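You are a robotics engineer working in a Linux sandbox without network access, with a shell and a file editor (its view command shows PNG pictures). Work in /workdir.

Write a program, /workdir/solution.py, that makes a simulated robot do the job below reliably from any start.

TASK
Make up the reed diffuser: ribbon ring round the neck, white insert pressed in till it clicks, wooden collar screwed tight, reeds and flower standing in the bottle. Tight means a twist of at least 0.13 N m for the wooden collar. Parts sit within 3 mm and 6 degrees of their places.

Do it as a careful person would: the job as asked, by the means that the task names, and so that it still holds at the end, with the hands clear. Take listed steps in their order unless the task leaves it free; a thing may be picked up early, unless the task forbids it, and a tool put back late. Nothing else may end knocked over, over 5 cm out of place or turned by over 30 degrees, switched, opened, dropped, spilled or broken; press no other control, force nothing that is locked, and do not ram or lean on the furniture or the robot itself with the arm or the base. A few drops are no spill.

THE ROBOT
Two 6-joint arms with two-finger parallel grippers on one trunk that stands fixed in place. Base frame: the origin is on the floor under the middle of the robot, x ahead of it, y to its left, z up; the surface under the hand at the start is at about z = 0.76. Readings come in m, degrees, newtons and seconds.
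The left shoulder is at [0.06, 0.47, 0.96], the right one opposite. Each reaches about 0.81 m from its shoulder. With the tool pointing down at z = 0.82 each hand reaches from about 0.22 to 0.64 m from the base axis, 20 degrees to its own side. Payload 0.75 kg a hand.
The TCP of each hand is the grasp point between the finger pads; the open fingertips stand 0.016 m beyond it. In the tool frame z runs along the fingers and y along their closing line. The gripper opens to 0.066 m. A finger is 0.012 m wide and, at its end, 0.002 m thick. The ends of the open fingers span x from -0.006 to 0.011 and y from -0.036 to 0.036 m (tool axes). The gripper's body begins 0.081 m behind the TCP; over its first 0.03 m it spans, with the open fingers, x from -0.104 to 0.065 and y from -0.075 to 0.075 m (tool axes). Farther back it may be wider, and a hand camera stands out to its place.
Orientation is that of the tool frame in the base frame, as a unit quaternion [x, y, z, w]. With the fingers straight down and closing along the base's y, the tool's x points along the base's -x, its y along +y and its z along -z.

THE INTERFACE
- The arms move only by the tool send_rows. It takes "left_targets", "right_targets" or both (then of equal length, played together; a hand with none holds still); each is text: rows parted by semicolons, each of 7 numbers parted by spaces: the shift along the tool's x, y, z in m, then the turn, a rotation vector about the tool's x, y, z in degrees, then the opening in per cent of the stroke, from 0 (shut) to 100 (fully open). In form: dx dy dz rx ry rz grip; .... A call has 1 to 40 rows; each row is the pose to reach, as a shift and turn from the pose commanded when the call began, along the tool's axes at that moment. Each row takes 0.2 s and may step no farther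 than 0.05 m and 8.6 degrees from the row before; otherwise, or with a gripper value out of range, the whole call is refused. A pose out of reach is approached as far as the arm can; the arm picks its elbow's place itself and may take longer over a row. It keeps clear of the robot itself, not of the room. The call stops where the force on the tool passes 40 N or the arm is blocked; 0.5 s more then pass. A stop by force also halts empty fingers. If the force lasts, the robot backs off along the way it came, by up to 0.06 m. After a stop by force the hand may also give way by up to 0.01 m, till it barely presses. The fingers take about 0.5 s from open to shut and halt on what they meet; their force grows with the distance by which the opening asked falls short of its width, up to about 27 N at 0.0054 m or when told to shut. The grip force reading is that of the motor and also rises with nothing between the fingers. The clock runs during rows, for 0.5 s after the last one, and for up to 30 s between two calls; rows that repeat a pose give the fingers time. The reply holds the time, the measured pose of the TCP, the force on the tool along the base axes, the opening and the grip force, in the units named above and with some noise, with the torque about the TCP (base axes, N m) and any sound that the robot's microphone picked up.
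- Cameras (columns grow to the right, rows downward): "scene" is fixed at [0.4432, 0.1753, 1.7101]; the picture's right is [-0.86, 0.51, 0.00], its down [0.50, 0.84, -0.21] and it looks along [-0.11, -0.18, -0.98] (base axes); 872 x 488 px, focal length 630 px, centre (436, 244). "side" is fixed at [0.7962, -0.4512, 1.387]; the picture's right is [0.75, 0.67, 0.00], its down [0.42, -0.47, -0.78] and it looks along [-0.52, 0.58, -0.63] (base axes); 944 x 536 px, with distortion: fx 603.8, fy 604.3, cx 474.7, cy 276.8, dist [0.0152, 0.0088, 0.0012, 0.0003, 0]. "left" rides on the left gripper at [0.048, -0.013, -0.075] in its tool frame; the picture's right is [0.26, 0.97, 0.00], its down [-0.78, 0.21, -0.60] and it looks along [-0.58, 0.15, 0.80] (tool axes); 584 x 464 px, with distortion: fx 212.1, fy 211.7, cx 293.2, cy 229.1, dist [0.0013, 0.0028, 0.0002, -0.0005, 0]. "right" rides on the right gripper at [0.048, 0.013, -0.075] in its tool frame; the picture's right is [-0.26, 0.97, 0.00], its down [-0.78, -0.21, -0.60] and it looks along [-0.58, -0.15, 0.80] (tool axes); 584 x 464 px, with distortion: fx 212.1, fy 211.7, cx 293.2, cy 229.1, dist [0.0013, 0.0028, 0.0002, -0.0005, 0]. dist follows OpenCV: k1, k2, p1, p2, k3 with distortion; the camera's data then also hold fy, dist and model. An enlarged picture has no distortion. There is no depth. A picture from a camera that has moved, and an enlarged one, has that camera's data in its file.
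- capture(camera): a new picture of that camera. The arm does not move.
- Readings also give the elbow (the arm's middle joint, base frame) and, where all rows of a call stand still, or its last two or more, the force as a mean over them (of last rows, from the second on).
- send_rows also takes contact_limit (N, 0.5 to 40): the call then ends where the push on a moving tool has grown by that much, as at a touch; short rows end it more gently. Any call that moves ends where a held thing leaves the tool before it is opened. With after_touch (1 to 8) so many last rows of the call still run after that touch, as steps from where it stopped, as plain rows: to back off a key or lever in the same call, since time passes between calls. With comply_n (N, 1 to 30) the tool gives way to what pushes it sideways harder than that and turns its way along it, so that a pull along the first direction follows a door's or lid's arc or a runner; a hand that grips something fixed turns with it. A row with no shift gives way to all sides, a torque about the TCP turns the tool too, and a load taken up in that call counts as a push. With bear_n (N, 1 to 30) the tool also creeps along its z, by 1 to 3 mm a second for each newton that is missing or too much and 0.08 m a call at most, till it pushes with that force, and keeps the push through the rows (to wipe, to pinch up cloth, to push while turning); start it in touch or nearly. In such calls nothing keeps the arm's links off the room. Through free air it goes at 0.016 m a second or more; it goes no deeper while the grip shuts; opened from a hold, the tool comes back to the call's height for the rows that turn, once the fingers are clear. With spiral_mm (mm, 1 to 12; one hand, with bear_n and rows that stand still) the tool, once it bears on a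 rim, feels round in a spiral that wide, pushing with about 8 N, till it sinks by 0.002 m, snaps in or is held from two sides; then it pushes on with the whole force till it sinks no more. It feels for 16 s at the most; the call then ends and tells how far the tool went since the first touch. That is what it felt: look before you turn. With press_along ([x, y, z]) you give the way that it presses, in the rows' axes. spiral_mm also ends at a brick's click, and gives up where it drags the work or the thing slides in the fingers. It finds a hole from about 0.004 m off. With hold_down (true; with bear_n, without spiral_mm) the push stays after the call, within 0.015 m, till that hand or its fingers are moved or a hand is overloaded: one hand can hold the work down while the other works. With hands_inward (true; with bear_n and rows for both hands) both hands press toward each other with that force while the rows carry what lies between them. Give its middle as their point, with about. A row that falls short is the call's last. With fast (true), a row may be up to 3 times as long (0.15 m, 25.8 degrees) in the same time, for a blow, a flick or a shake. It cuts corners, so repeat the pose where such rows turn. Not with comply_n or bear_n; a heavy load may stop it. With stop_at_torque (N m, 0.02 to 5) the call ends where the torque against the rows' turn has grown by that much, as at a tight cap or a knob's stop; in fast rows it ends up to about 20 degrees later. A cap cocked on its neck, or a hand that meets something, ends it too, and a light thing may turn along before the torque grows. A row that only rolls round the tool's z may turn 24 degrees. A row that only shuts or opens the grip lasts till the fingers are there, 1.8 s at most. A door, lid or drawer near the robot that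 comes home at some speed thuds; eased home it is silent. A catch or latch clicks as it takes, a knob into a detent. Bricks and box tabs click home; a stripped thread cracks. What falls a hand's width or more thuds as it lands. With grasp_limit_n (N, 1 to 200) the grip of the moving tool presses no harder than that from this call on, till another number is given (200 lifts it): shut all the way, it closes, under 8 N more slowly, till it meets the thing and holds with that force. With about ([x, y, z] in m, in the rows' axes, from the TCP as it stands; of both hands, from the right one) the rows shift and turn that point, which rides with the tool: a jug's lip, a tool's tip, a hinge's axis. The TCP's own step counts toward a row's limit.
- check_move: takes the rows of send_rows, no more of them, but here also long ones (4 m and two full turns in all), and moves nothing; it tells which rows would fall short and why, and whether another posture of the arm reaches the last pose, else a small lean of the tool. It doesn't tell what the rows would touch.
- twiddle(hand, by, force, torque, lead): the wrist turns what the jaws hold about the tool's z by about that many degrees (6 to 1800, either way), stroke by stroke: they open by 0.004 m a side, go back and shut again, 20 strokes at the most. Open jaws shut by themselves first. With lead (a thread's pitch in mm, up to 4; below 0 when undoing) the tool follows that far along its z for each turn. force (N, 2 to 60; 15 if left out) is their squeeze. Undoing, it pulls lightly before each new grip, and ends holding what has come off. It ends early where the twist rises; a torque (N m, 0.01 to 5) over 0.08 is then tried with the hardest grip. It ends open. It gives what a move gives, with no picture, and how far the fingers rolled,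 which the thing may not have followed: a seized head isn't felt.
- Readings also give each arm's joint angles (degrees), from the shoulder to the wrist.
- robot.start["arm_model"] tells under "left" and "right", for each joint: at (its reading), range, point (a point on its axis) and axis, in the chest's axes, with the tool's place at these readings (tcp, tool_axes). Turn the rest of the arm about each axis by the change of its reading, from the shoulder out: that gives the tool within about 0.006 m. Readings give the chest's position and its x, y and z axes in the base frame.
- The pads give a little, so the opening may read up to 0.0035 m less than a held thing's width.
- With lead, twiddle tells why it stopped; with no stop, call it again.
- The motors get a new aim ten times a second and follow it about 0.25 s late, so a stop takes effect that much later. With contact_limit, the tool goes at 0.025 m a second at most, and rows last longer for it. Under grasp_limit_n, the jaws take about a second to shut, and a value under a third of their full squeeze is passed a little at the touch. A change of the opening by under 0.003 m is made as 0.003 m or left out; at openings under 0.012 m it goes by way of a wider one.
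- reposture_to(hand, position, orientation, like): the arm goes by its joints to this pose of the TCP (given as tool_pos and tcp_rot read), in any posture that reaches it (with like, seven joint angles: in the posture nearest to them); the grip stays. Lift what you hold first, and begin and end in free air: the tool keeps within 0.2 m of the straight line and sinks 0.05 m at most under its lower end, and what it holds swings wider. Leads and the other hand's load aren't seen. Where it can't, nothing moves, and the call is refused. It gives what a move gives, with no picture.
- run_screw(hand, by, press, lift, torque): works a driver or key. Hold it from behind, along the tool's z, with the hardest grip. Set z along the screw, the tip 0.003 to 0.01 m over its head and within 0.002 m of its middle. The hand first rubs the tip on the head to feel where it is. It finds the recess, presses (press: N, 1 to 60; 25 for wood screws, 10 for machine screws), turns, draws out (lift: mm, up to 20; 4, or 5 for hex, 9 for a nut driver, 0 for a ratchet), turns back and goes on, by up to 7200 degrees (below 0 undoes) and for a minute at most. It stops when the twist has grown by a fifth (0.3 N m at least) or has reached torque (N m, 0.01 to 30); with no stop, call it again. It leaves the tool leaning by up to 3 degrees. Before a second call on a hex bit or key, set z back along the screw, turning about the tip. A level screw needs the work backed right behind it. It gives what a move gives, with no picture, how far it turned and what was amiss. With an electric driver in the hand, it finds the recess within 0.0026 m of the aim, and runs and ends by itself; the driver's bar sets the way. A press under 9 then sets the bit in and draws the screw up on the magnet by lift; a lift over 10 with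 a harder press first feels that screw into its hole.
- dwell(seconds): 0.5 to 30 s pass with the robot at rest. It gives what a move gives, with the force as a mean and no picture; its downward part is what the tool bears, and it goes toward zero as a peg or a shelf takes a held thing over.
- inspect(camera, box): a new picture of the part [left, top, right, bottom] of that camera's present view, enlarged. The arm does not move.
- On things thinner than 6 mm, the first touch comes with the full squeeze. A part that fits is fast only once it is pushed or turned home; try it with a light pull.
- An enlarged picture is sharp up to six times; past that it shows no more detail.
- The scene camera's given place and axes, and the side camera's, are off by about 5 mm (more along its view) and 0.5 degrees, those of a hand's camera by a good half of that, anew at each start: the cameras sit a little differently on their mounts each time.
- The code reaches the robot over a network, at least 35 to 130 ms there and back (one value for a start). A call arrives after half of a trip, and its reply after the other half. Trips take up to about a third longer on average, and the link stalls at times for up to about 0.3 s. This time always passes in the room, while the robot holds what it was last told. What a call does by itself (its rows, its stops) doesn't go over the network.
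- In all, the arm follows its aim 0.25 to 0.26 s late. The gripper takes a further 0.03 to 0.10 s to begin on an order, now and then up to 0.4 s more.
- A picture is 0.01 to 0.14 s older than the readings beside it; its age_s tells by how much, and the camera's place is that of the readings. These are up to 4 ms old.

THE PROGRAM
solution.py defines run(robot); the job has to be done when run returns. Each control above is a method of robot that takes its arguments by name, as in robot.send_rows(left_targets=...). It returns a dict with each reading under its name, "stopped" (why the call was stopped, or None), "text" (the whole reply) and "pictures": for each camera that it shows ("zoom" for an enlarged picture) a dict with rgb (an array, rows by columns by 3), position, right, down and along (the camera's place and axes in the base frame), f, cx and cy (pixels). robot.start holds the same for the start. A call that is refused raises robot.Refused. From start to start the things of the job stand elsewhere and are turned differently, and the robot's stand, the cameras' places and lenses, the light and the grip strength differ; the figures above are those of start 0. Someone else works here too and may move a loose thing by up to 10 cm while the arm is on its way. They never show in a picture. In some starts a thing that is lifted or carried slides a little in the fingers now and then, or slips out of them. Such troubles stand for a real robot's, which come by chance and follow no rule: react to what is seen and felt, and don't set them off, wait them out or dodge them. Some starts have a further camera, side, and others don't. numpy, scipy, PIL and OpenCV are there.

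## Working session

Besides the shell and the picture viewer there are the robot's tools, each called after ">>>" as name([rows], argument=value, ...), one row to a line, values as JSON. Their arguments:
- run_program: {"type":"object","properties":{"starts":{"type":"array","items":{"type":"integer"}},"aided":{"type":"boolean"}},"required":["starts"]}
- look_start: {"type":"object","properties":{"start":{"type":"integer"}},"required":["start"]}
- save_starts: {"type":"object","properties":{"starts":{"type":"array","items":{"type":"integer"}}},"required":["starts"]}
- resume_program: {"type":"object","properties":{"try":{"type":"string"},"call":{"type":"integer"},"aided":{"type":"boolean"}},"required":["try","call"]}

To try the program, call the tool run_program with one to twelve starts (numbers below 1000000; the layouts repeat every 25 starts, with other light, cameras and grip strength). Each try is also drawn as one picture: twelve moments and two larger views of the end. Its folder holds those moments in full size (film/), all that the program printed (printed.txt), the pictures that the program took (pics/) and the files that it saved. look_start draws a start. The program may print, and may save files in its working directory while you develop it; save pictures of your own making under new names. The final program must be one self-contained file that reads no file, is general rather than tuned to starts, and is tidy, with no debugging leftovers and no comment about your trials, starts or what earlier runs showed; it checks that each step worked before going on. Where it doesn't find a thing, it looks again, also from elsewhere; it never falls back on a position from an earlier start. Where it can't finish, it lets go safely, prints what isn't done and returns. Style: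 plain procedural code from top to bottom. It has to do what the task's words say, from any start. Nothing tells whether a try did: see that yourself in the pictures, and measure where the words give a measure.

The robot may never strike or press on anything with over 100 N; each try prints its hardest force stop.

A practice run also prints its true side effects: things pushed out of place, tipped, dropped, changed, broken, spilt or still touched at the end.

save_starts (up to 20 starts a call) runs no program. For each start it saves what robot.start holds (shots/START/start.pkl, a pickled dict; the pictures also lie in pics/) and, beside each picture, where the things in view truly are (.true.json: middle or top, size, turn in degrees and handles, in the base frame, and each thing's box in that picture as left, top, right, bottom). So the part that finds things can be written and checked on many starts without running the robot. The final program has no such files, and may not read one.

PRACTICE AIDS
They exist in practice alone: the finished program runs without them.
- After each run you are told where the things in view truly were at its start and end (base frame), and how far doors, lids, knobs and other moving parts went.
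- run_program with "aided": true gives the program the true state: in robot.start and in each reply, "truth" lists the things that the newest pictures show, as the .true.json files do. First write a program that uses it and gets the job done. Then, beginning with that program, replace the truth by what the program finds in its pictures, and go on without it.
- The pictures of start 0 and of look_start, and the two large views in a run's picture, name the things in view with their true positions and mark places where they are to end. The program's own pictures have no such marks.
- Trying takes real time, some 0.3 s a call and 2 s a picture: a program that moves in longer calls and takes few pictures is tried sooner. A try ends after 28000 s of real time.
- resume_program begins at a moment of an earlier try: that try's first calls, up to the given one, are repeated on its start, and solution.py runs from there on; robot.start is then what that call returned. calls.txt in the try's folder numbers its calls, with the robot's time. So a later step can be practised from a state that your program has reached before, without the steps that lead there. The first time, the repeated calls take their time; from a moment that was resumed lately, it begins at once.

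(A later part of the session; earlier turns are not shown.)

```bash
cd /workdir && cat src/p1_base.py src/p2_vision.py
```

```text
"""Make up the reed diffuser: ribbon ring, insert, collar, reeds and flower.

The scene camera maps the table, the hand cameras calibrate the arms and measure every
grasp and every fit, and each step is checked in pictures before the next one begins.
Lengths are in metres, angles in degrees, all in the base frame unless a name says otherwise.
"""
from types import SimpleNamespace as Record

import cv2
import numpy as np
from scipy.ndimage import gaussian_filter1d
from scipy.optimize import least_squares
from scipy.spatial.transform import Rotation

X, Y, Z = np.eye(3)
TABLE = 0.76

# Round parts as stacks of cylinders (radius, bottom, top), and the radii of their holes.
SHOULDER, MOUTH = 0.092, 0.118
STACK = {
    "ring": [(0.020, 0.0, 0.009)],
    "insert": [(0.0102, 0.0, 0.0108), (0.01275, 0.0108, 0.0128)],
    "collar": [(0.0195, 0.0, 0.024)],
    "bottle": [(0.0236, 0.001, 0.045), (0.024, 0.045, 0.089), (0.0215, 0.089, SHOULDER), (0.0128, SHOULDER, MOUTH)],
}
HOLE = {"ring": 0.0144, "insert": 0.0069, "collar": 0.009}
BOW = np.array([[x, y, 0.0045] for x in np.arange(-0.018, 0.019, 0.003) for y in (-0.023, -0.025)])
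BLOCK = np.array([0.110, 0.090, 0.034])
REED_HOLES = [np.array([x, y, 0.0]) for x in (-0.038, 0.038) for y in (-0.026, 0.026)]
REED, STEM, HEAD, STICK_RADIUS = 0.190, 0.200, 0.036, 0.002


# ---------------------------------------------------------------- geometry

def norm(v):
    return np.linalg.norm(v, axis=-1)


def unit(v):
    return v / np.maximum(norm(v), 1e-12)[..., None]


def angle_between(a, b):
    return np.degrees(np.arccos(np.clip(np.sum(unit(a) * unit(b), axis=-1), -1, 1)))


def turn(axis, degrees):
    """Rotation matrices about the x, y or z axis (0, 1, 2), one for each angle."""
    a = np.radians(degrees)
    i, j = (axis + 1) % 3, (axis + 2) % 3
    m = np.zeros(np.shape(a) + (3, 3))
    m[..., axis, axis] = 1
    m[..., i, i] = m[..., j, j] = np.cos(a)
    m[..., j, i] = np.sin(a)
    m[..., i, j] = -m[..., j, i]
    return m


def spin(vector):
    """Rotation matrix of a rotation vector in radians."""
    return Rotation.from_rotvec(vector).as_matrix()


def swing(a, b):
    """The smallest rotation that takes direction a to direction b."""
    return spin(unit(np.cross(a, b)) * np.radians(angle_between(a, b)))


def heading(v):
    return np.degrees(np.arctan2(v[..., 1], v[..., 0]))


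def circle(radius, z, count=72):
    a = np.linspace(0, 2 * np.pi, count, endpoint=False)
    return np.stack([radius * np.cos(a), radius * np.sin(a), np.full(count, z)], axis=1)


def line(a, b, count):
    return a + np.linspace(0, 1, count)[:, None] * (b - a)


# ---------------------------------------------------------------- pictures

# Colour channels, on pictures scaled so that the cloth is (1, 1, 1).
LIGHT, GREEN, PINK, YELLOW = np.array([[1 / 3, 1 / 3, 1 / 3], [0, 1, 0], [1, -2, 1], [0.5, 0.5, -1]])


def make_view(picture, eye, axes, white=None):
    """A distortion-free picture, balanced on the cloth, with the camera's place and axes."""
    rgb = picture["rgb"].astype(np.float32)
    focal = np.array([picture["f"], picture.get("fy", picture["f"])])
    centre = np.array([picture["cx"], picture["cy"]]) - 0.5
    if "dist" in picture:
        matrix = np.array([[focal[0], 0, centre[0]], [0, focal[1], centre[1]], [0, 0, 1]])
        rgb = cv2.undistort(rgb, matrix, np.asarray(picture["dist"], float))
    if white is None:
        pixels = rgb[::3, ::3].reshape(-1, 3)
        blue = pixels[:, 2]
        white = np.median(pixels[blue >= 0.7 * np.percentile(blue, 95)], axis=0)
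    return Record(image=rgb / white.astype(np.float32), white=white, eye=eye, axes=axes,
                  focal=focal, centre=centre, size=np.array(rgb.shape[1::-1]))


def project(view, points):
    local = (points - view.eye) @ view.axes
    return local[..., :2] / np.maximum(local[..., 2:], 1e-4) * view.focal + view.centre


def ray(view, pixels):
    flat = (pixels - view.centre) / view.focal
    return unit(np.concatenate([flat, np.ones_like(flat[..., :1])], axis=-1) @ view.axes.T)


def in_view(view, pixels, border=2):
    return np.all((pixels >= border) & (pixels <= view.size - 1 - border), axis=-1)


def sample(image, pixels, outside=0.0):
    """Picture values at an array of pixels of any shape."""
    shape = pixels.shape[:-1]
    grid = np.clip(pixels, -1e4, 1e4).astype(np.float32).reshape(shape[0], -1, 2)
    values = cv2.remap(image, grid, None, cv2.INTER_LINEAR, borderValue=(outside,) * 3)
    return values.reshape(shape + image.shape[2:])


def ramp(value, low, high):
    return np.clip((value - low) / (high - low), 0, 1).astype(np.float32)


def colour_masks(image):
    """How much each pixel looks like each material, from 0 to 1."""
    log = np.log(np.maximum(image, 0) + 0.03)
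    red, yellow = log[..., 0] - log[..., 1], log[..., 1] - log[..., 2]
    light = image.mean(axis=-1)
    lit = ramp(light, 0.10, 0.16)
    return Record(
        light=light,
        ribbon=ramp(red - yellow, 1.0, 1.5) * lit,
        liquid=ramp(red - yellow, 0.25, 0.4) * ramp(red - yellow, 1.5, 1.1) * ramp(yellow, 0.12, 0.04) * lit,
        pine=ramp(yellow, 0.10, 0.2) * ramp(light, 0.42, 0.55) * ramp(red - yellow, 0.1, 0.0),
        walnut=ramp(red + yellow, 0.15, 0.3) * ramp(yellow, -0.02, 0.06) * ramp(light, 0.62, 0.5),
        cloth=ramp(np.hypot(red, yellow), 0.2, 0.12) * ramp(light, 0.4, 0.55),
        white=ramp(np.hypot(red, yellow), 0.16, 0.1) * ramp(light, 0.6, 0.9),
        dark=ramp(light, 0.65, 0.4))


# ---------------------------------------------------------------- finding things roughly

GRID = 0.0015


def table_grid(low=(0.12, -0.48), high=(0.72, 0.48)):
    x, y = np.meshgrid(np.arange(low[0], high[0], GRID), np.arange(low[1], high[1], GRID), indexing="ij")
    return np.stack([x, y, np.zeros_like(x)], axis=-1)


def level_masks(view, grid, z):
    """The colour masks of a view, laid out on the level plane at height z."""
    return colour_masks(sample(view.image, project(view, grid + z * Z), outside=0.0))


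def kernel_points(reach):
    steps = np.arange(-round(reach / GRID), round(reach / GRID) + 1) * GRID
    return np.stack(np.meshgrid(steps, steps, indexing="ij"), axis=-1)


def mean_under(mask, kernel):
    kernel = kernel.astype(np.float32)
    return cv2.filter2D(mask, -1, kernel / kernel.sum(), borderType=cv2.BORDER_CONSTANT)


def band(mask, inner, outer):
    """Mean of a mask over the annulus round each place."""
    radius = norm(kernel_points(outer))
    return mean_under(mask, (radius >= inner) & (radius <= outer))


def peaks(score, least, count):
    """Indices of the best separate maxima of a score map."""
    score, found = score.copy(), []
    while len(found) < count and score.max() > least:
        i, j = np.unravel_index(np.argmax(score), score.shape)
        found.append((i, j))
        score[max(i - 12, 0):i + 13, max(j - 12, 0):j + 13] = -1
    return found


def spot(view, name, grid, base=TABLE):
    """Likely poses of a thing that stands on the plane at height base, best first."""
    yaw = np.zeros(grid.shape[:2])
    if name == "ring":
        m = level_masks(view, grid, base + 0.005).ribbon
        score = band(m, 0.015, 0.0195) - band(m, 0, 0.008) - band(m, 0.028, 0.034)
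    elif name == "insert":
        m = level_masks(view, grid, base + 0.013)
        rim = band(m.white, 0.008, 0.012)
        hole = band(m.light, 0, 0.005) / np.maximum(band(m.light, 0.008, 0.012), 0.1)
        score = rim ** 2 * ramp(hole, 0.9, 0.45) * (1 - band(m.dark, 0.017, 0.024))
    elif name == "collar":
        m = level_masks(view, grid, base + 0.024)
        score = band(m.pine, 0.011, 0.018) * band(m.dark, 0, 0.007) - band(m.pine, 0.032, 0.038)
    elif name == "bottle":
        masks = [level_masks(view, grid, base + z).liquid for z in (0.02, 0.04, 0.06)]
        score = np.mean([band(m, 0, 0.018) - band(m, 0.034, 0.044) for m in masks], axis=0)
    else:
        m = level_masks(view, grid, base + 0.8 * BLOCK[2])
        yaws, scores = np.arange(0, 180, 7.5), []
        for a in yaws:
            beyond = np.max(np.abs(kernel_points(0.095) @ turn(2, a)[:2, :2]) - BLOCK[:2] / 2, axis=-1)
            scores.append(mean_under(m.walnut, beyond < 0) * mean_under(m.cloth, (beyond > 0.004) & (beyond < 0.016)))
        score, yaw = np.max(scores, axis=0), yaws[np.argmax(scores, axis=0)]
    return [Record(name=name, place=grid[k] + base * Z, axes=turn(2, yaw[k]), score=float(score[k]))
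            for k in peaks(score, 0.2, 3)]


# ---------------------------------------------------------------- fitting outlines

def crosses(eye, points, cylinders, reach):
    """Whether the sight lines to the points, up to reach times as far, pass through a cylinder."""
    d = points - eye
    a, b = np.maximum(np.sum(d[:, :2] ** 2, axis=1), 1e-12), d[:, :2] @ eye[:2]
    dz = np.where(np.abs(d[:, 2]) < 1e-9, 1e-9, d[:, 2])
    hit = np.zeros(len(points), bool)
    for radius, bottom, top in cylinders:
        root = b * b - a * (eye[:2] @ eye[:2] - (radius - 3e-5) ** 2)
        half = np.sqrt(np.maximum(root, 0))
        t0, t1 = (bottom + 3e-5 - eye[2]) / dz, (top - 3e-5 - eye[2]) / dz
        enter = np.maximum((-b - half) / a, np.minimum(t0, t1))
        leave = np.minimum(np.minimum((half - b) / a, np.maximum(t0, t1)), reach)
        hit |= (root > 0) & (enter < leave) & (leave > 0)
    return hit


def contour(points, tangents, inward, channel, least, full, either=False):
    """Edge points that are higher in a colour channel on their inward side (or on either), by least to full."""
    rows = np.ones((len(points), 1))
    return np.hstack([points, rows * tangents, rows * inward, rows * channel, rows * least, rows * full, rows * either])


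def round_edge(points, sign, *colour):
    out = unit(points * [1, 1, 0])
    return contour(points, np.cross(Z, out), -sign * out, *colour)


def silhouette(eye, cylinders, *colour):
    """The outline of a stack of cylinders against what lies behind it."""
    parts = []
    for radius, bottom, top in cylinders:
        for z in (bottom, top):
            rim = circle(radius, z, 96)
            rim = rim[~crosses(eye, rim, cylinders, np.inf)]
            parts.append(round_edge(rim, 1, *colour))
        if norm(eye[:2]) > radius * 1.02:
            spread = np.degrees(np.arccos(radius / norm(eye[:2])))
            for side in (-1, 1):
                out = turn(2, heading(eye) + side * spread)[:, 0]
                count = max(int((top - bottom) / 0.002), 3)
                edge = line(radius * out + bottom * Z, radius * out + top * Z, count)[1:-1]
                parts.append(contour(edge[~crosses(eye, edge, cylinders, np.inf)], Z, -out, *colour))
    return np.vstack(parts)


def near_side(eye, rim, least=0.0):
    return rim[unit(rim[:, :2]) @ unit(eye[:2]) > least]


def through(eye, rim, z, radius):
    """The points of a rim whose sight lines pass inside the circle of that radius at height z."""
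    t = (z - eye[2]) / (rim[:, 2:] - eye[2])
    return rim[norm((eye + t * (rim - eye))[:, :2]) < radius]


def outline(name, eye):
    """The edges of a thing that show from an eye, both in the thing's own frame."""
    if name == "block":
        return block_outline(eye)
    stack, top = STACK[name], STACK[name][-1][2]
    if name == "bottle":
        edges = silhouette(eye, stack, -GREEN, 0.025, 0.10)
        return edges[(edges[:, 2] < SHOULDER + 1e-4) | (edges[:, 2] > MOUTH - 1e-4)]
    hole = HOLE[name]
    if name == "ring":
        upper, lower = circle(hole, top - 0.001), circle(hole, 0.001)
        inner = np.vstack([through(eye, upper, 0.001, hole), through(eye, lower, top - 0.001, hole)])
        return np.vstack([silhouette(eye, stack, PINK, 0.12, 0.4), round_edge(inner, -1, PINK, 0.12, 0.4)])
    if name == "collar":
        mouth = circle(hole, top - 0.0015)
        mouth = through(eye, mouth, top, hole + 0.0015)
        return np.vstack([silhouette(eye, stack, YELLOW, 0.04, 0.2), round_edge(mouth, -1, LIGHT, 0.1, 0.6)])
    mouth = near_side(eye, through(eye, circle(hole, top - 0.001), top, hole + 0.001), -0.2)
    return np.vstack([round_edge(circle(0.0128, top, 96), 1, LIGHT, 0.03, 0.6), round_edge(mouth, -1, LIGHT, 0.1, 0.8)])


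def shaded_outline(name, eye):
    """The edges of the white insert in the shade of a hand, where it may be lighter or darker than what is behind."""
    colour, hole = (GREEN, 0.04, 0.25, True), HOLE[name]
    upper, lower = circle(hole, 0.0118, 96), circle(hole, 0.0, 96)
    inner = np.vstack([through(eye, upper, 0.0, hole), through(eye, lower, 0.0118, hole)])
    return np.vstack([silhouette(eye, STACK[name], *colour), round_edge(inner, -1, *colour)])


def rim_outline(name, eye):
    """The bottle's body and the whole rim of its mouth, which shows from close by."""
    body = outline(name, eye)
    return np.vstack([body[body[:, 2] < SHOULDER + 1e-4], round_edge(circle(0.0128, MOUTH, 120), 1, GREEN, 0.03, 0.15, True)])


def block_outline(eye):
    half, middle, parts = BLOCK / 2, BLOCK[2] / 2 * Z, []
    for k in range(3):
        i, j = (k + 1) % 3, (k + 2) % 3
        for si in (-1, 1):
            for sj in (-1, 1):
                offset = si * half[i] * np.eye(3)[i] + sj * half[j] * np.eye(3)[j]
                facing = (eye - middle - offset)[[i, j]] * [si, sj] > 0
                if facing[0] != facing[1]:
                    along = 0.92 * half[k] * np.eye(3)[k]
                    edge = line(middle + offset - along, middle + offset + along, int(BLOCK[k] / 0.003))
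                    parts.append(contour(edge, np.eye(3)[k], -unit(offset), -LIGHT, 0.12, 1.0))
    return np.vstack(parts)


def find_edges(view, points, tangents, inward, colours, reach, coarse):
    """Look across each contour point for its edge: normals, offsets in pixels, and which were found."""
    pixels = project(view, points)
    along = unit(project(view, points + 1e-4 * tangents) - pixels)
    normal = along[:, ::-1] * [1, -1]
    normal *= np.sign(np.sum(normal * (project(view, points + 1e-4 * inward) - pixels), axis=1))[:, None]
    steps = np.arange(-reach - 4, reach + 4.01, 0.5)
    strip = pixels[:, None, None] + steps[:, None, None] * normal[:, None, None] \
        + np.array([-1.0, 0, 1])[:, None] * along[:, None, None]
    rgb = sample(view.image, strip).mean(axis=2)
    value = np.einsum("nsc,nc->ns", rgb, colours[:, :3])
    least, full, either = colours[:, 3], colours[:, 4:5], colours[:, 5:] > 0
    if coarse:
        value = np.where(either, value, np.minimum(value, value.min(axis=1, keepdims=True) + 1.5 * full))
    slope = gaussian_filter1d(value, 1.8, axis=1, order=1) * 6
    slope = np.where(either, np.abs(slope), slope)
    crest = (slope >= np.roll(slope, 1, axis=1)) & (slope >= np.roll(slope, -1, axis=1)) & (np.abs(steps) <= reach)
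    merit = crest * np.minimum(slope, full) * np.exp(-0.5 * (steps / reach) ** 2)
    best, rows = np.clip(np.argmax(merit, axis=1), 7, len(steps) - 8), np.arange(len(points))
    a, b, c = slope[rows, best - 1], slope[rows, best], slope[rows, best + 1]
    offset = steps[best] + 0.25 * np.clip((c - a) / np.maximum(2 * b - a - c, 1e-9), -1, 1)
    light = rgb.mean(axis=2)
    black = (light < 0.33) & (np.ptp(rgb, axis=2) < 0.08)
    brighter = colours[:, :3].sum(axis=1)
    hidden = np.where(brighter < -0.5, light[rows, best - 7] < 0.45,
                      black[rows, best - 7] & (brighter < 0.5) | black[rows, best + 7] & (colours[:, 0] > 0))
    usable = in_view(view, pixels, 5) & ~hidden
    return normal, offset, usable & crest[rows, best] & (b > 0.6 * least), usable


def fit(view, thing, reach=0.004, slack=(0.02, 0.02, 0.02), lean=5.0, edges_of=None, hidden=None):
    """Refine a thing's pose until its outline lies on the picture's edges.

    The pose may move by about slack and lean. The result tells which share of the visible
    outline was matched, and how sharply the picture fixes the pose.
    """
    place, axes = thing.place.copy(), thing.axes.copy()
    prior = np.diag(1 / np.r_[slack, np.radians([lean, lean, 10.0 if thing.name == "block" else 0.01])] ** 2)
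    result = Record(**{**vars(thing), "match": 0.0, "count": 0})
    for share in (1, 1, 0.6, 0.35, 0.2, 0, 0):
        edges = (edges_of or outline)(thing.name, (view.eye - place) @ axes)
        points = place + edges[:, :3] @ axes.T
        if hidden is not None:
            keep = ~hidden(points)
            edges, points = edges[keep], points[keep]
        if len(points) < 12:
            return result
        scale = view.focal[0] / np.median(norm(points - view.eye))
        width = max(round(share * reach * scale), 2)
        normal, offset, found, usable = find_edges(
            view, points, edges[:, 3:6] @ axes.T, edges[:, 6:9] @ axes.T, edges[:, 9:], width, share > 0.3)
        if found.sum() < 12:
            return result
        pixels = project(view, points)
        moves = [np.broadcast_to(e, points.shape) for e in np.eye(3)] + [np.cross(e, points - place) for e in axes.T]
        jacobian = np.stack([np.sum((project(view, points + 1e-5 * m) - pixels) * normal, axis=1) for m in moves], 1) / 1e-5
        gone = np.r_[place - thing.place, Rotation.from_matrix(thing.axes.T @ axes).as_rotvec()]
        step = np.zeros(6)
        for spread in np.array([1, 0.6, 0.4, 0.25, 0.25]) * max(width, 2.5):
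            weight = found / (1 + ((offset - jacobian @ step) / spread) ** 2) ** 2 / max(1.5, width / 2) ** 2
            sharp = jacobian.T @ (weight[:, None] * jacobian)
            step = np.linalg.solve(sharp + prior, jacobian.T @ (weight * offset) - prior @ gone)
        place, axes = place + step[:3], axes @ spin(step[3:])
    good = found & (np.abs(offset - jacobian @ step) < max(1.0, 0.00025 * scale))
    vars(result).update(place=place, axes=axes, match=good.sum() / max(usable.sum(), 0.5 * len(points)),
                        count=int(good.sum()), sharp=sharp)
    result.debug = (pixels, pixels + offset[:, None] * normal, good, usable, edges)  #DBG
    return result
```

```bash
cd /workdir && cat src/p3_arm.py src/p4_plan.py
```

```text
# ---------------------------------------------------------------- the arms

UPPER_ARM, FOREARM, HAND = np.array([0.0595, 0, 0.3]), 0.3, 0.1997
STROKE, FINGERTIP = 0.066, 0.016
# The joint ranges in use keep the elbow and the wrist away from their straight positions.
LOWEST, HIGHEST = np.array([-170, -80, 22, -170, 20, -170]), np.array([170, 68, 150, 170, 118, 170])
RAISE = np.array([0, -1.0, 0, 0, 0, 0])
# An arm's errors, by their usual size: joint offsets, lean and shift of its foot, shift and turn of its camera.
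ARM_ERRORS = np.array([2.0, 1.2, 1.2, 3.0, 2.0, 2.5] + [0.008] * 2 + [0.003] * 3 + [0.0025] * 3 + [0.005] * 3)
NO_ERRORS = 0 * ARM_ERRORS


def make_arm(start, side):
    sign = 1 if side == "right" else -1
    arm = Record(side=side, mirror=np.array([sign, 1, 1, sign, 1, sign]), errors=NO_ERRORS.copy(),
                 shoulder=np.array([0.06, -0.47 * sign, 0.96]), grip=100.0, load=None, adrift=True)
    take_readings(arm, start)
    eye, axes = camera_frame(start["pictures"][side])
    arm.mount = (eye - arm.read_place) @ arm.read_axes, arm.read_axes.T @ axes
    arm.aim = arm.joints
    return arm


def camera_frame(picture):
    axes = np.stack([picture["right"], picture["down"], picture["along"]], axis=1)
    return np.asarray(picture["position"]), Rotation.from_matrix(axes).as_matrix()


def take_readings(arm, reply):
    arm.joints = np.delete(reply[arm.side + "_joint angles"], 2)
    arm.read_place = np.array(reply[arm.side + "_tool_pos"])
    arm.read_axes = Rotation.from_quat(reply[arm.side + "_tcp_rot"]).as_matrix()
    arm.opening = reply[arm.side + "_opening"]
    arm.force = np.array(reply[arm.side + "_wrist_force"])


def links(arm, joints, errors=None):
    """Elbow, wrist, TCP and tool axes for joint readings, with the arm's known errors."""
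    errors = arm.errors if errors is None else errors
    q = np.moveaxis((joints + errors[:6]) * arm.mirror, -1, 0)
    foot = spin([errors[6], errors[7], 0]) @ turn(2, q[0])
    fore = foot @ turn(1, q[1] + q[2])
    axes = fore @ turn(2, q[3]) @ turn(1, q[4]) @ turn(2, q[5])
    elbow = arm.shoulder + errors[8:11] + foot @ turn(1, q[1]) @ UPPER_ARM
    wrist = elbow + FOREARM * fore[..., 2]
    return elbow, wrist, wrist + HAND * axes[..., 2], axes


def joints_for(arm, place, axes):
    """Joint readings that put the tool truly at these poses; nan where they are out of reach."""
    lean = spin([arm.errors[6], arm.errors[7], 0])
    wrist = (place - HAND * axes[..., 2] - arm.shoulder - arm.errors[8:11]) @ lean
    upper, crook = norm(UPPER_ARM), np.degrees(np.arctan2(UPPER_ARM[0], UPPER_ARM[2]))
    cosine = (norm(wrist) ** 2 - upper ** 2 - FOREARM ** 2) / (2 * upper * FOREARM)
    bend = np.arccos(np.where(np.abs(cosine) < 1, cosine, np.nan))
    rise = np.arctan2(norm(wrist[..., :2]), wrist[..., 2]) - np.arctan2(FOREARM * np.sin(bend), upper + FOREARM * cosine)
    q0, q1, q2 = heading(wrist), np.degrees(rise) - crook, np.degrees(bend) + crook
    m = np.swapaxes(lean @ turn(2, q0) @ turn(1, q1 + q2), -1, -2) @ axes
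    hand = np.degrees([np.arctan2(m[..., 1, 2], m[..., 0, 2]), np.arccos(np.clip(m[..., 2, 2], -1, 1)),
                       np.arctan2(m[..., 2, 1], -m[..., 2, 0])])
    return np.stack([q0, q1, q2, *hand], axis=-1) * arm.mirror - arm.errors[:6]


def range_left(joints):
    """Degrees to the nearest end of a joint's range; below 0 where a posture can't be taken."""
    return np.nan_to_num(np.minimum(joints - LOWEST, HIGHEST - joints).min(axis=-1), nan=-99)


def tool_axes(bearing, lean, roll=0.0):
    """Tool axes with the fingers down, then leaning toward a bearing; at roll 0 the camera trails."""
    return turn(2, bearing) @ turn(1, 180 - np.asarray(lean, float)) @ turn(2, roll)


def true_frame(arm, joints, place, axes, errors):
    """Where a frame that rides on the tool truly is, when it reads as place and axes."""
    read_place, read_axes = links(arm, joints, NO_ERRORS)[2:]
    true_place, true_axes = links(arm, joints, errors)[2:]
    change = true_axes @ np.swapaxes(read_axes, -1, -2)
    return true_place + (change @ (place - read_place)[..., None])[..., 0], change @ axes


def tool_pose(arm):
    return true_frame(arm, arm.joints, arm.read_place, arm.read_axes, arm.errors)


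def camera_on_tool(arm, place, axes, errors):
    return place + axes @ (arm.mount[0] + errors[11:14]), axes @ spin(errors[14:17]) @ arm.mount[1]


def exact_joints(arm):
    """The joint readings, refined by the finer reading of the tool's pose."""
    joints = joints_for(arm, *tool_pose(arm))
    return joints if np.all(np.abs(joints - arm.joints) < 1) else arm.joints


def carried(arm, pose=None):
    """The thing in a hand, in the base frame."""
    place, axes = pose or tool_pose(arm)
    return Record(name=arm.load.name, place=place + axes @ arm.load.place, axes=axes @ arm.load.axes)


def hold(arm, thing):
    place, axes = tool_pose(arm)
    arm.load = Record(name=thing.name, place=(thing.place - place) @ axes, axes=axes.T @ thing.axes)


# ---------------------------------------------------------------- moving

def note_reply(cell, arm, reply, moved_aim=False):
    """Take a reply's readings. Stops and self-guided calls leave the commanded pose unknown."""
    for each in cell.arms:
        take_readings(each, reply)
    if reply["stopped"] or moved_aim:
        arm.aim, arm.adrift = arm.joints, True
    dbg_reply(cell, arm, reply)  #DBG
    return reply


def send(cell, arm, path, **options):
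    """Play a list of joint postures, one for each row."""
    for first in range(0, len(path), 40):
        part = np.array(path[first:first + 40], float)
        origin, frame = links(arm, arm.aim, NO_ERRORS)[2:]
        places, axes = links(arm, part, NO_ERRORS)[2:]
        rows = np.c_[(places - origin) @ frame, Rotation.from_matrix(frame.T @ axes).as_rotvec(degrees=True),
                     np.full(len(part), arm.grip)]
        text = ";".join(" ".join(f"{value:.6f}" for value in row) for row in rows)
        reply = cell.robot.send_rows(**{arm.side + "_targets": text}, **options)
        arm.aim = part[-1]
        if note_reply(cell, arm, reply, "bear_n" in options)["stopped"]:
            break
    return reply


def paced(arm, corners, pace=1.0):
    """Rows along a joint path that ease in and out at each corner."""
    rows = []
    for a, b in zip(corners, corners[1:]):
        fine = line(a, b, 60)
        places, axes = links(arm, fine, NO_ERRORS)[2:]
        turns = np.degrees(Rotation.from_matrix(np.swapaxes(axes[:-1], 1, 2) @ axes[1:]).magnitude())
        effort = np.max([norm(np.diff(places, axis=0)) / 0.042, turns / 8, np.abs(np.diff(fine, axis=0)).max(1) / 10], 0)
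        effort = np.r_[0, np.cumsum(effort + 1e-9)] / pace
        speeds = np.array([0.4])
        while speeds.sum() < effort[-1]:
            count = np.arange(1, len(speeds) + 2)
            speeds = np.minimum(1, 0.4 * np.minimum(count, count[::-1]))
        shares = np.interp(np.cumsum(speeds) / speeds.sum() * effort[-1], effort, np.linspace(0, 1, 60))
        rows += [a + share * (b - a) for share in shares]
    return rows


def follow(cell, arm, path, **options):
    reply = send(cell, arm, path, **options)
    if reply["stopped"]:
        raise RuntimeError(f"the {arm.side} hand was {reply['stopped']}")


def shift_joints(cell, arm, change, pace=0.6):
    follow(cell, arm, paced(arm, [arm.aim, arm.aim + change], pace))


def straight(arm, shift, step):
    """The rows that shift the commanded pose along a straight line, as far as it is in reach."""
    place, axes = links(arm, arm.aim)[2:]
    path = joints_for(arm, line(place, place + shift, int(norm(shift) / step) + 2)[1:], axes)
    return path[np.cumprod(range_left(path) > -4, dtype=bool)]


def slide(cell, arm, shift, step=0.012):
    path = straight(arm, shift, step)
    if len(path):
        follow(cell, arm, path)


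def anchor(cell, arm):
    """Give the arm an absolute command in free air, so that its commanded pose is known again."""
    place, axes = links(arm, arm.aim, NO_ERRORS)[2:]
    try:
        reply = cell.robot.reposture_to(hand=arm.side, position=place.tolist(), like=np.insert(arm.aim, 2, 0).tolist(),
                                        orientation=Rotation.from_matrix(axes).as_quat().tolist())
    except cell.robot.Refused:
        return
    arm.adrift = False
    note_reply(cell, arm, reply)


def set_grip(cell, arm, width, force=200):
    arm.grip = float(np.clip(100 * width / STROKE, 0, 100))
    send(cell, arm, [arm.aim], grasp_limit_n=force)


def landing(arm, joints, point, height):
    """The posture in which the shoulder alone has brought a point of the tool to a height."""
    for _ in range(4):
        places, axes = links(arm, np.array([joints, joints + RAISE]))[2:]
        here, above = (places + axes @ point)[:, 2]
        joints = joints + RAISE * (height - here) / (above - here)
    return joints


def point_at(arm, joints, point):
    place, axes = links(arm, joints)[2:]
    return place + axes @ point


def stroke(cell, arm, change, moving):
    """Correct some joints by backing them off and bringing them in from the same side as always.

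    Friction makes small moves erratic, but a stroke of a few degrees always ends equally short.
    """
    back = np.array([2.0, 2.5, 3.5, 2.0, 2.0, 2.0]) * moving
    heights = links(arm, arm.aim + np.eye(6))[2][:, 2] - links(arm, arm.aim)[2][2]
    back *= np.where(heights > 0.0005, 1, -1)
    goal = arm.aim + change
    out = paced(arm, [arm.aim, goal + back], 2.0 if np.abs(change).max() < 1 and moving[1] == 0 else 1.0)
    follow(cell, arm, out + out[-1:] + ([goal + back / 2] if moving[:3].any() else []) + [goal])


def line_up(cell, arm, point, place, axes, tolerance, skew=1.5):
    """Set the joints so that lowering the shoulder alone brings the tool to axes and its point to place."""
    goal = joints_for(arm, place - axes @ point, axes)
    if range_left(goal) < -6:
        raise RuntimeError(f"the {arm.side} hand can't reach far enough")
    for attempt in range(30):
        joints = landing(arm, exact_joints(arm), point, place[2])
        miss = place - point_at(arm, joints, point)
        twist = np.degrees(Rotation.from_matrix(axes @ links(arm, joints)[3].T).as_rotvec())
        askew = norm(twist * [1, 1, 0.3]) > skew * (1 + attempt / 10)
        dbg("   line_up", np.round(miss * 1000, 1), np.round(twist, 1))  #DBG
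        if norm(miss) < tolerance * (1 + attempt / 30) and not askew:
            return attempt
        if askew or norm(miss) > 0.004:
            moving = np.array([1, 0, 1, 1, 1, 1])
            stroke(cell, arm, (goal - joints) * moving, moving)
        else:
            used = np.eye(6)[[1, 3, 4]]
            slopes = point_at(arm, joints + used, point) - point_at(arm, joints, point)
            change = np.linalg.solve(slopes @ slopes.T + 1e-7 * np.eye(3), slopes @ miss) @ used
            moving = np.array([0, 0, 0, 1, 1, 0])
            stroke(cell, arm, change * moving * (0.4 + 0.6 * ramp(norm(miss), 0.001, 0.003)), moving)
    raise RuntimeError(f"the {arm.side} hand doesn't settle")


def lower(cell, arm, point, height, slack=0.0015, most=0.012):
    """Lower a point of the tool to a height with the shoulder alone, which keeps it on a true arc.

    Gives up, and returns False, once the command lies by most beyond where the tool has got to.
    """
    lag = point_at(arm, exact_joints(arm), point)[2] - point_at(arm, arm.aim, point)[2]
    for _ in range(25):
        joints = exact_joints(arm)
        here = point_at(arm, joints, point)[2]
        if here < height + slack:
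            return True
        if here - point_at(arm, arm.aim, point)[2] > max(lag, 0.003) + most:
            break
        drop = max(here - height - 0.006, min(0.7 * (here - height), 0.004), 0.0015)
        shift_joints(cell, arm, landing(arm, joints, point, here - drop) - joints, 0.4)
    return False


# ---------------------------------------------------------------- keeping clear

# Everything is modelled as beads: rows of x, y, z and radius.
BENCH_FRONT, BENCH_TOP = 0.185, 0.84


def beads(points, radius):
    points = np.atleast_2d(points)
    return np.c_[points, np.broadcast_to(radius, len(points))]


def box_beads(low, high, radius):
    inset = 0.75 * radius
    spans = [np.linspace(a + inset, b - inset, int((b - a - 2 * inset) / (1.4 * radius)) + 2) for a, b in zip(low, high)]
    return beads(np.stack(np.meshgrid(*spans), axis=-1).reshape(-1, 3), radius)


def placed(shape, place, axes):
    return np.c_[place + shape[:, :3] @ axes.T, shape[:, 3]]


GRIPPER_BODY = np.vstack([
    box_beads([-0.035, -0.075, -0.125], [0.035, 0.075, -0.081], 0.018),
    box_beads([-0.104, -0.024, -0.150], [-0.040, 0.024, -0.081], 0.018),
    beads([0.05, -0.011, -0.085], 0.022), beads([0.05, 0.011, -0.085], 0.022),
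    beads(line(-0.145 * Z, -0.205 * Z, 3), 0.042)])
# A finger's sections along the tool's z: z, least and most x, thickness.
FINGER = [(0.0135, -0.006, 0.006, 0.004), (0.008, -0.007, 0.008, 0.006), (0.001, -0.009, 0.011, 0.009),
          (-0.009, -0.013, 0.015, 0.014), (-0.022, -0.018, 0.020, 0.020), (-0.040, -0.025, 0.027, 0.028),
          (-0.064, -0.028, 0.030, 0.032)]
SHAPES = {
    "ring": np.vstack([beads(circle(0.017, 0.0045, 14), 0.005), beads(BOW[1::4], 0.006)]),
    "insert": np.vstack([beads(circle(0.008, 0.008, 8), 0.006), beads(circle(0.006, 0.005, 6), 0.006)]),
    "collar": np.vstack([beads(circle(0.013, z, 10), 0.008) for z in (0.006, 0.018)]),
    "bottle": np.vstack([beads(line(0.018 * Z, 0.076 * Z, 6), 0.0255), beads(line(0.095 * Z, 0.110 * Z, 3), 0.015)]),
    "block": box_beads(-BLOCK / 2 * [1, 1, 0], BLOCK * [0.5, 0.5, 1], 0.015),
    "reed": beads(line(0 * Z, REED * Z, 22), 0.003),
    "flower": np.vstack([beads(line(0 * Z, STEM * Z, 22), 0.003), beads((STEM + HEAD / 2) * Z, 0.022)]),
    "bag": beads(line(0.07 * Z, 0.27 * Z, 6), 0.075),
}


def finger_beads(opening):
    return np.array([(x, side * (opening + thick) / 2, z, thick / 2) for z, least, most, thick in FINGER for side in (-1, 1)
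                     for x in np.linspace(least + thick / 2, most - thick / 2, 3)])


def hand_beads(opening, load=None):
    shape = [finger_beads(opening), GRIPPER_BODY]
    if load is not None:
        shape.append(placed(SHAPES[load.name], load.place, load.axes))
    return np.vstack(shape)


def arm_beads(arm, joints, hand):
    """Bead centres of the whole arm for a batch of postures, and their radii."""
    elbow, wrist, place, axes = links(arm, joints)
    shares = np.linspace(0, 1, 7)[:, None]
    centres = np.concatenate([place[:, None] + hand[:, :3] @ np.swapaxes(axes, 1, 2),
                              wrist[:, None] + shares * (elbow - wrist)[:, None],
                              elbow[:, None] + shares[1:4] * (arm.shoulder - elbow)[:, None]], axis=1)
    return centres, np.r_[hand[:, 3], np.full(10, 0.045)]


def arm_now(arm, joints=None):
    joints = arm.joints if joints is None else joints
    centres, radii = arm_beads(arm, joints[None], hand_beads(arm.opening, arm.load))
    return np.c_[centres[0], radii]


def other_arm(cell, arm):
    return cell.arms[arm is cell.arms[0]]


def thing_beads(things):
    return np.vstack([placed(SHAPES[thing.name], thing.place, thing.axes) for thing in things] + [beads(-Z, 0)])


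def obstacles(cell, arm, but=(), other=True):
    """The beads of all things that an arm has to keep clear of, with the other arm's if asked."""
    shapes = [thing_beads([thing for key, thing in cell.things.items() if key not in but])]
    return np.vstack(shapes + ([arm_now(other_arm(cell, arm))] if other else []))


def clearance(arm, joints, hand, avoid, spare=0.0):
    """The least gap between the arm and the room for each posture; the fingers may be spare nearer the table."""
    gaps = np.full(len(joints), -1.0)
    usable = np.flatnonzero(range_left(joints) > -8)
    for first in range(0, len(usable), 60):
        batch = usable[first:first + 60]
        centres, radii = arm_beads(arm, joints[batch], hand)
        flat, others = (centres.reshape(-1, 3) - arm.shoulder).astype(np.float32), (avoid[:, :3] - arm.shoulder).astype(np.float32)
        squares = np.sum(flat ** 2, axis=1)[:, None] + np.sum(others ** 2, axis=1) - 2 * flat @ others.T
        things = (np.sqrt(np.abs(squares)) - avoid[:, 3].astype(np.float32)).min(axis=1).reshape(len(batch), -1)
        table = centres[..., 2] - TABLE + spare * np.r_[hand[:, 2] > -0.03, np.zeros(10)]
        bench = np.maximum(centres[..., 0] - BENCH_FRONT, centres[..., 2] - BENCH_TOP)
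        gaps[batch] = (np.minimum(np.minimum(things, table), bench) - radii).min(axis=1)
    return gaps


def path_is_clear(arm, corners, hand, avoid, margin, end_gaps):
    """Whether a joint path keeps the margin, or nearly the gaps that its ends have."""
    path = np.vstack([line(a, b, int(np.abs(b - a).max() / 2) + 2) for a, b in zip(corners, corners[1:])])
    along = np.r_[0, np.cumsum(norm(np.diff(links(arm, path)[2], axis=0)))]
    needed = np.minimum(margin, np.minimum(end_gaps[0] + 0.15 * along, end_gaps[1] + 0.15 * (along[-1] - along))) - 0.003
    return all(np.all(clearance(arm, path[k::4], hand, avoid) >= needed[k::4]) for k in (2, 0, 1, 3))


def travel(cell, arm, goal, margin=0.03, pace=1.0, but=()):
    """Move to a posture along a clear path: straight in the joints if it can be, else by raised corners."""
    hand, avoid = hand_beads(arm.opening, arm.load), obstacles(cell, arm, but)
    end_gaps = clearance(arm, np.array([arm.aim, goal]), hand, avoid)
    if arm.adrift and end_gaps[0] > 0.025:
        anchor(cell, arm)
    ends = np.array([arm.aim, goal])
    for attempt in range(150):
        corners = ends
        if attempt:
            size = min(6 + 1.5 * attempt, 60)
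            change = size * (RAISE * cell.random.uniform(0, 1, (2, 1)) + cell.random.normal(0, min(0.03 * attempt, 0.4), (2, 6)))
            corners = np.insert(ends, 1, np.clip(ends + change, LOWEST, HIGHEST), axis=0)
        if path_is_clear(arm, corners, hand, avoid, margin * (1 - attempt / 400), end_gaps):
            for index in (2, 1)[:len(corners) - 2]:
                shorter = np.delete(corners, index, axis=0)
                if path_is_clear(arm, shorter, hand, avoid, margin, end_gaps):
                    corners = shorter
            dbg("   travel", arm.side, attempt, len(corners), np.round(goal), np.round(end_gaps, 3))  #DBG
            return follow(cell, arm, paced(arm, corners, pace))
    raise RuntimeError(f"the {arm.side} arm finds no clear path")


def rest_posture(arm):
    return joints_for(arm, np.array([0.33, 1.06 * arm.shoulder[1], 1.12]), tool_axes(0, 20))


def park(cell, arm):
    if np.abs(arm.aim - rest_posture(arm)).max() > 8:
        travel(cell, arm, rest_posture(arm))
```

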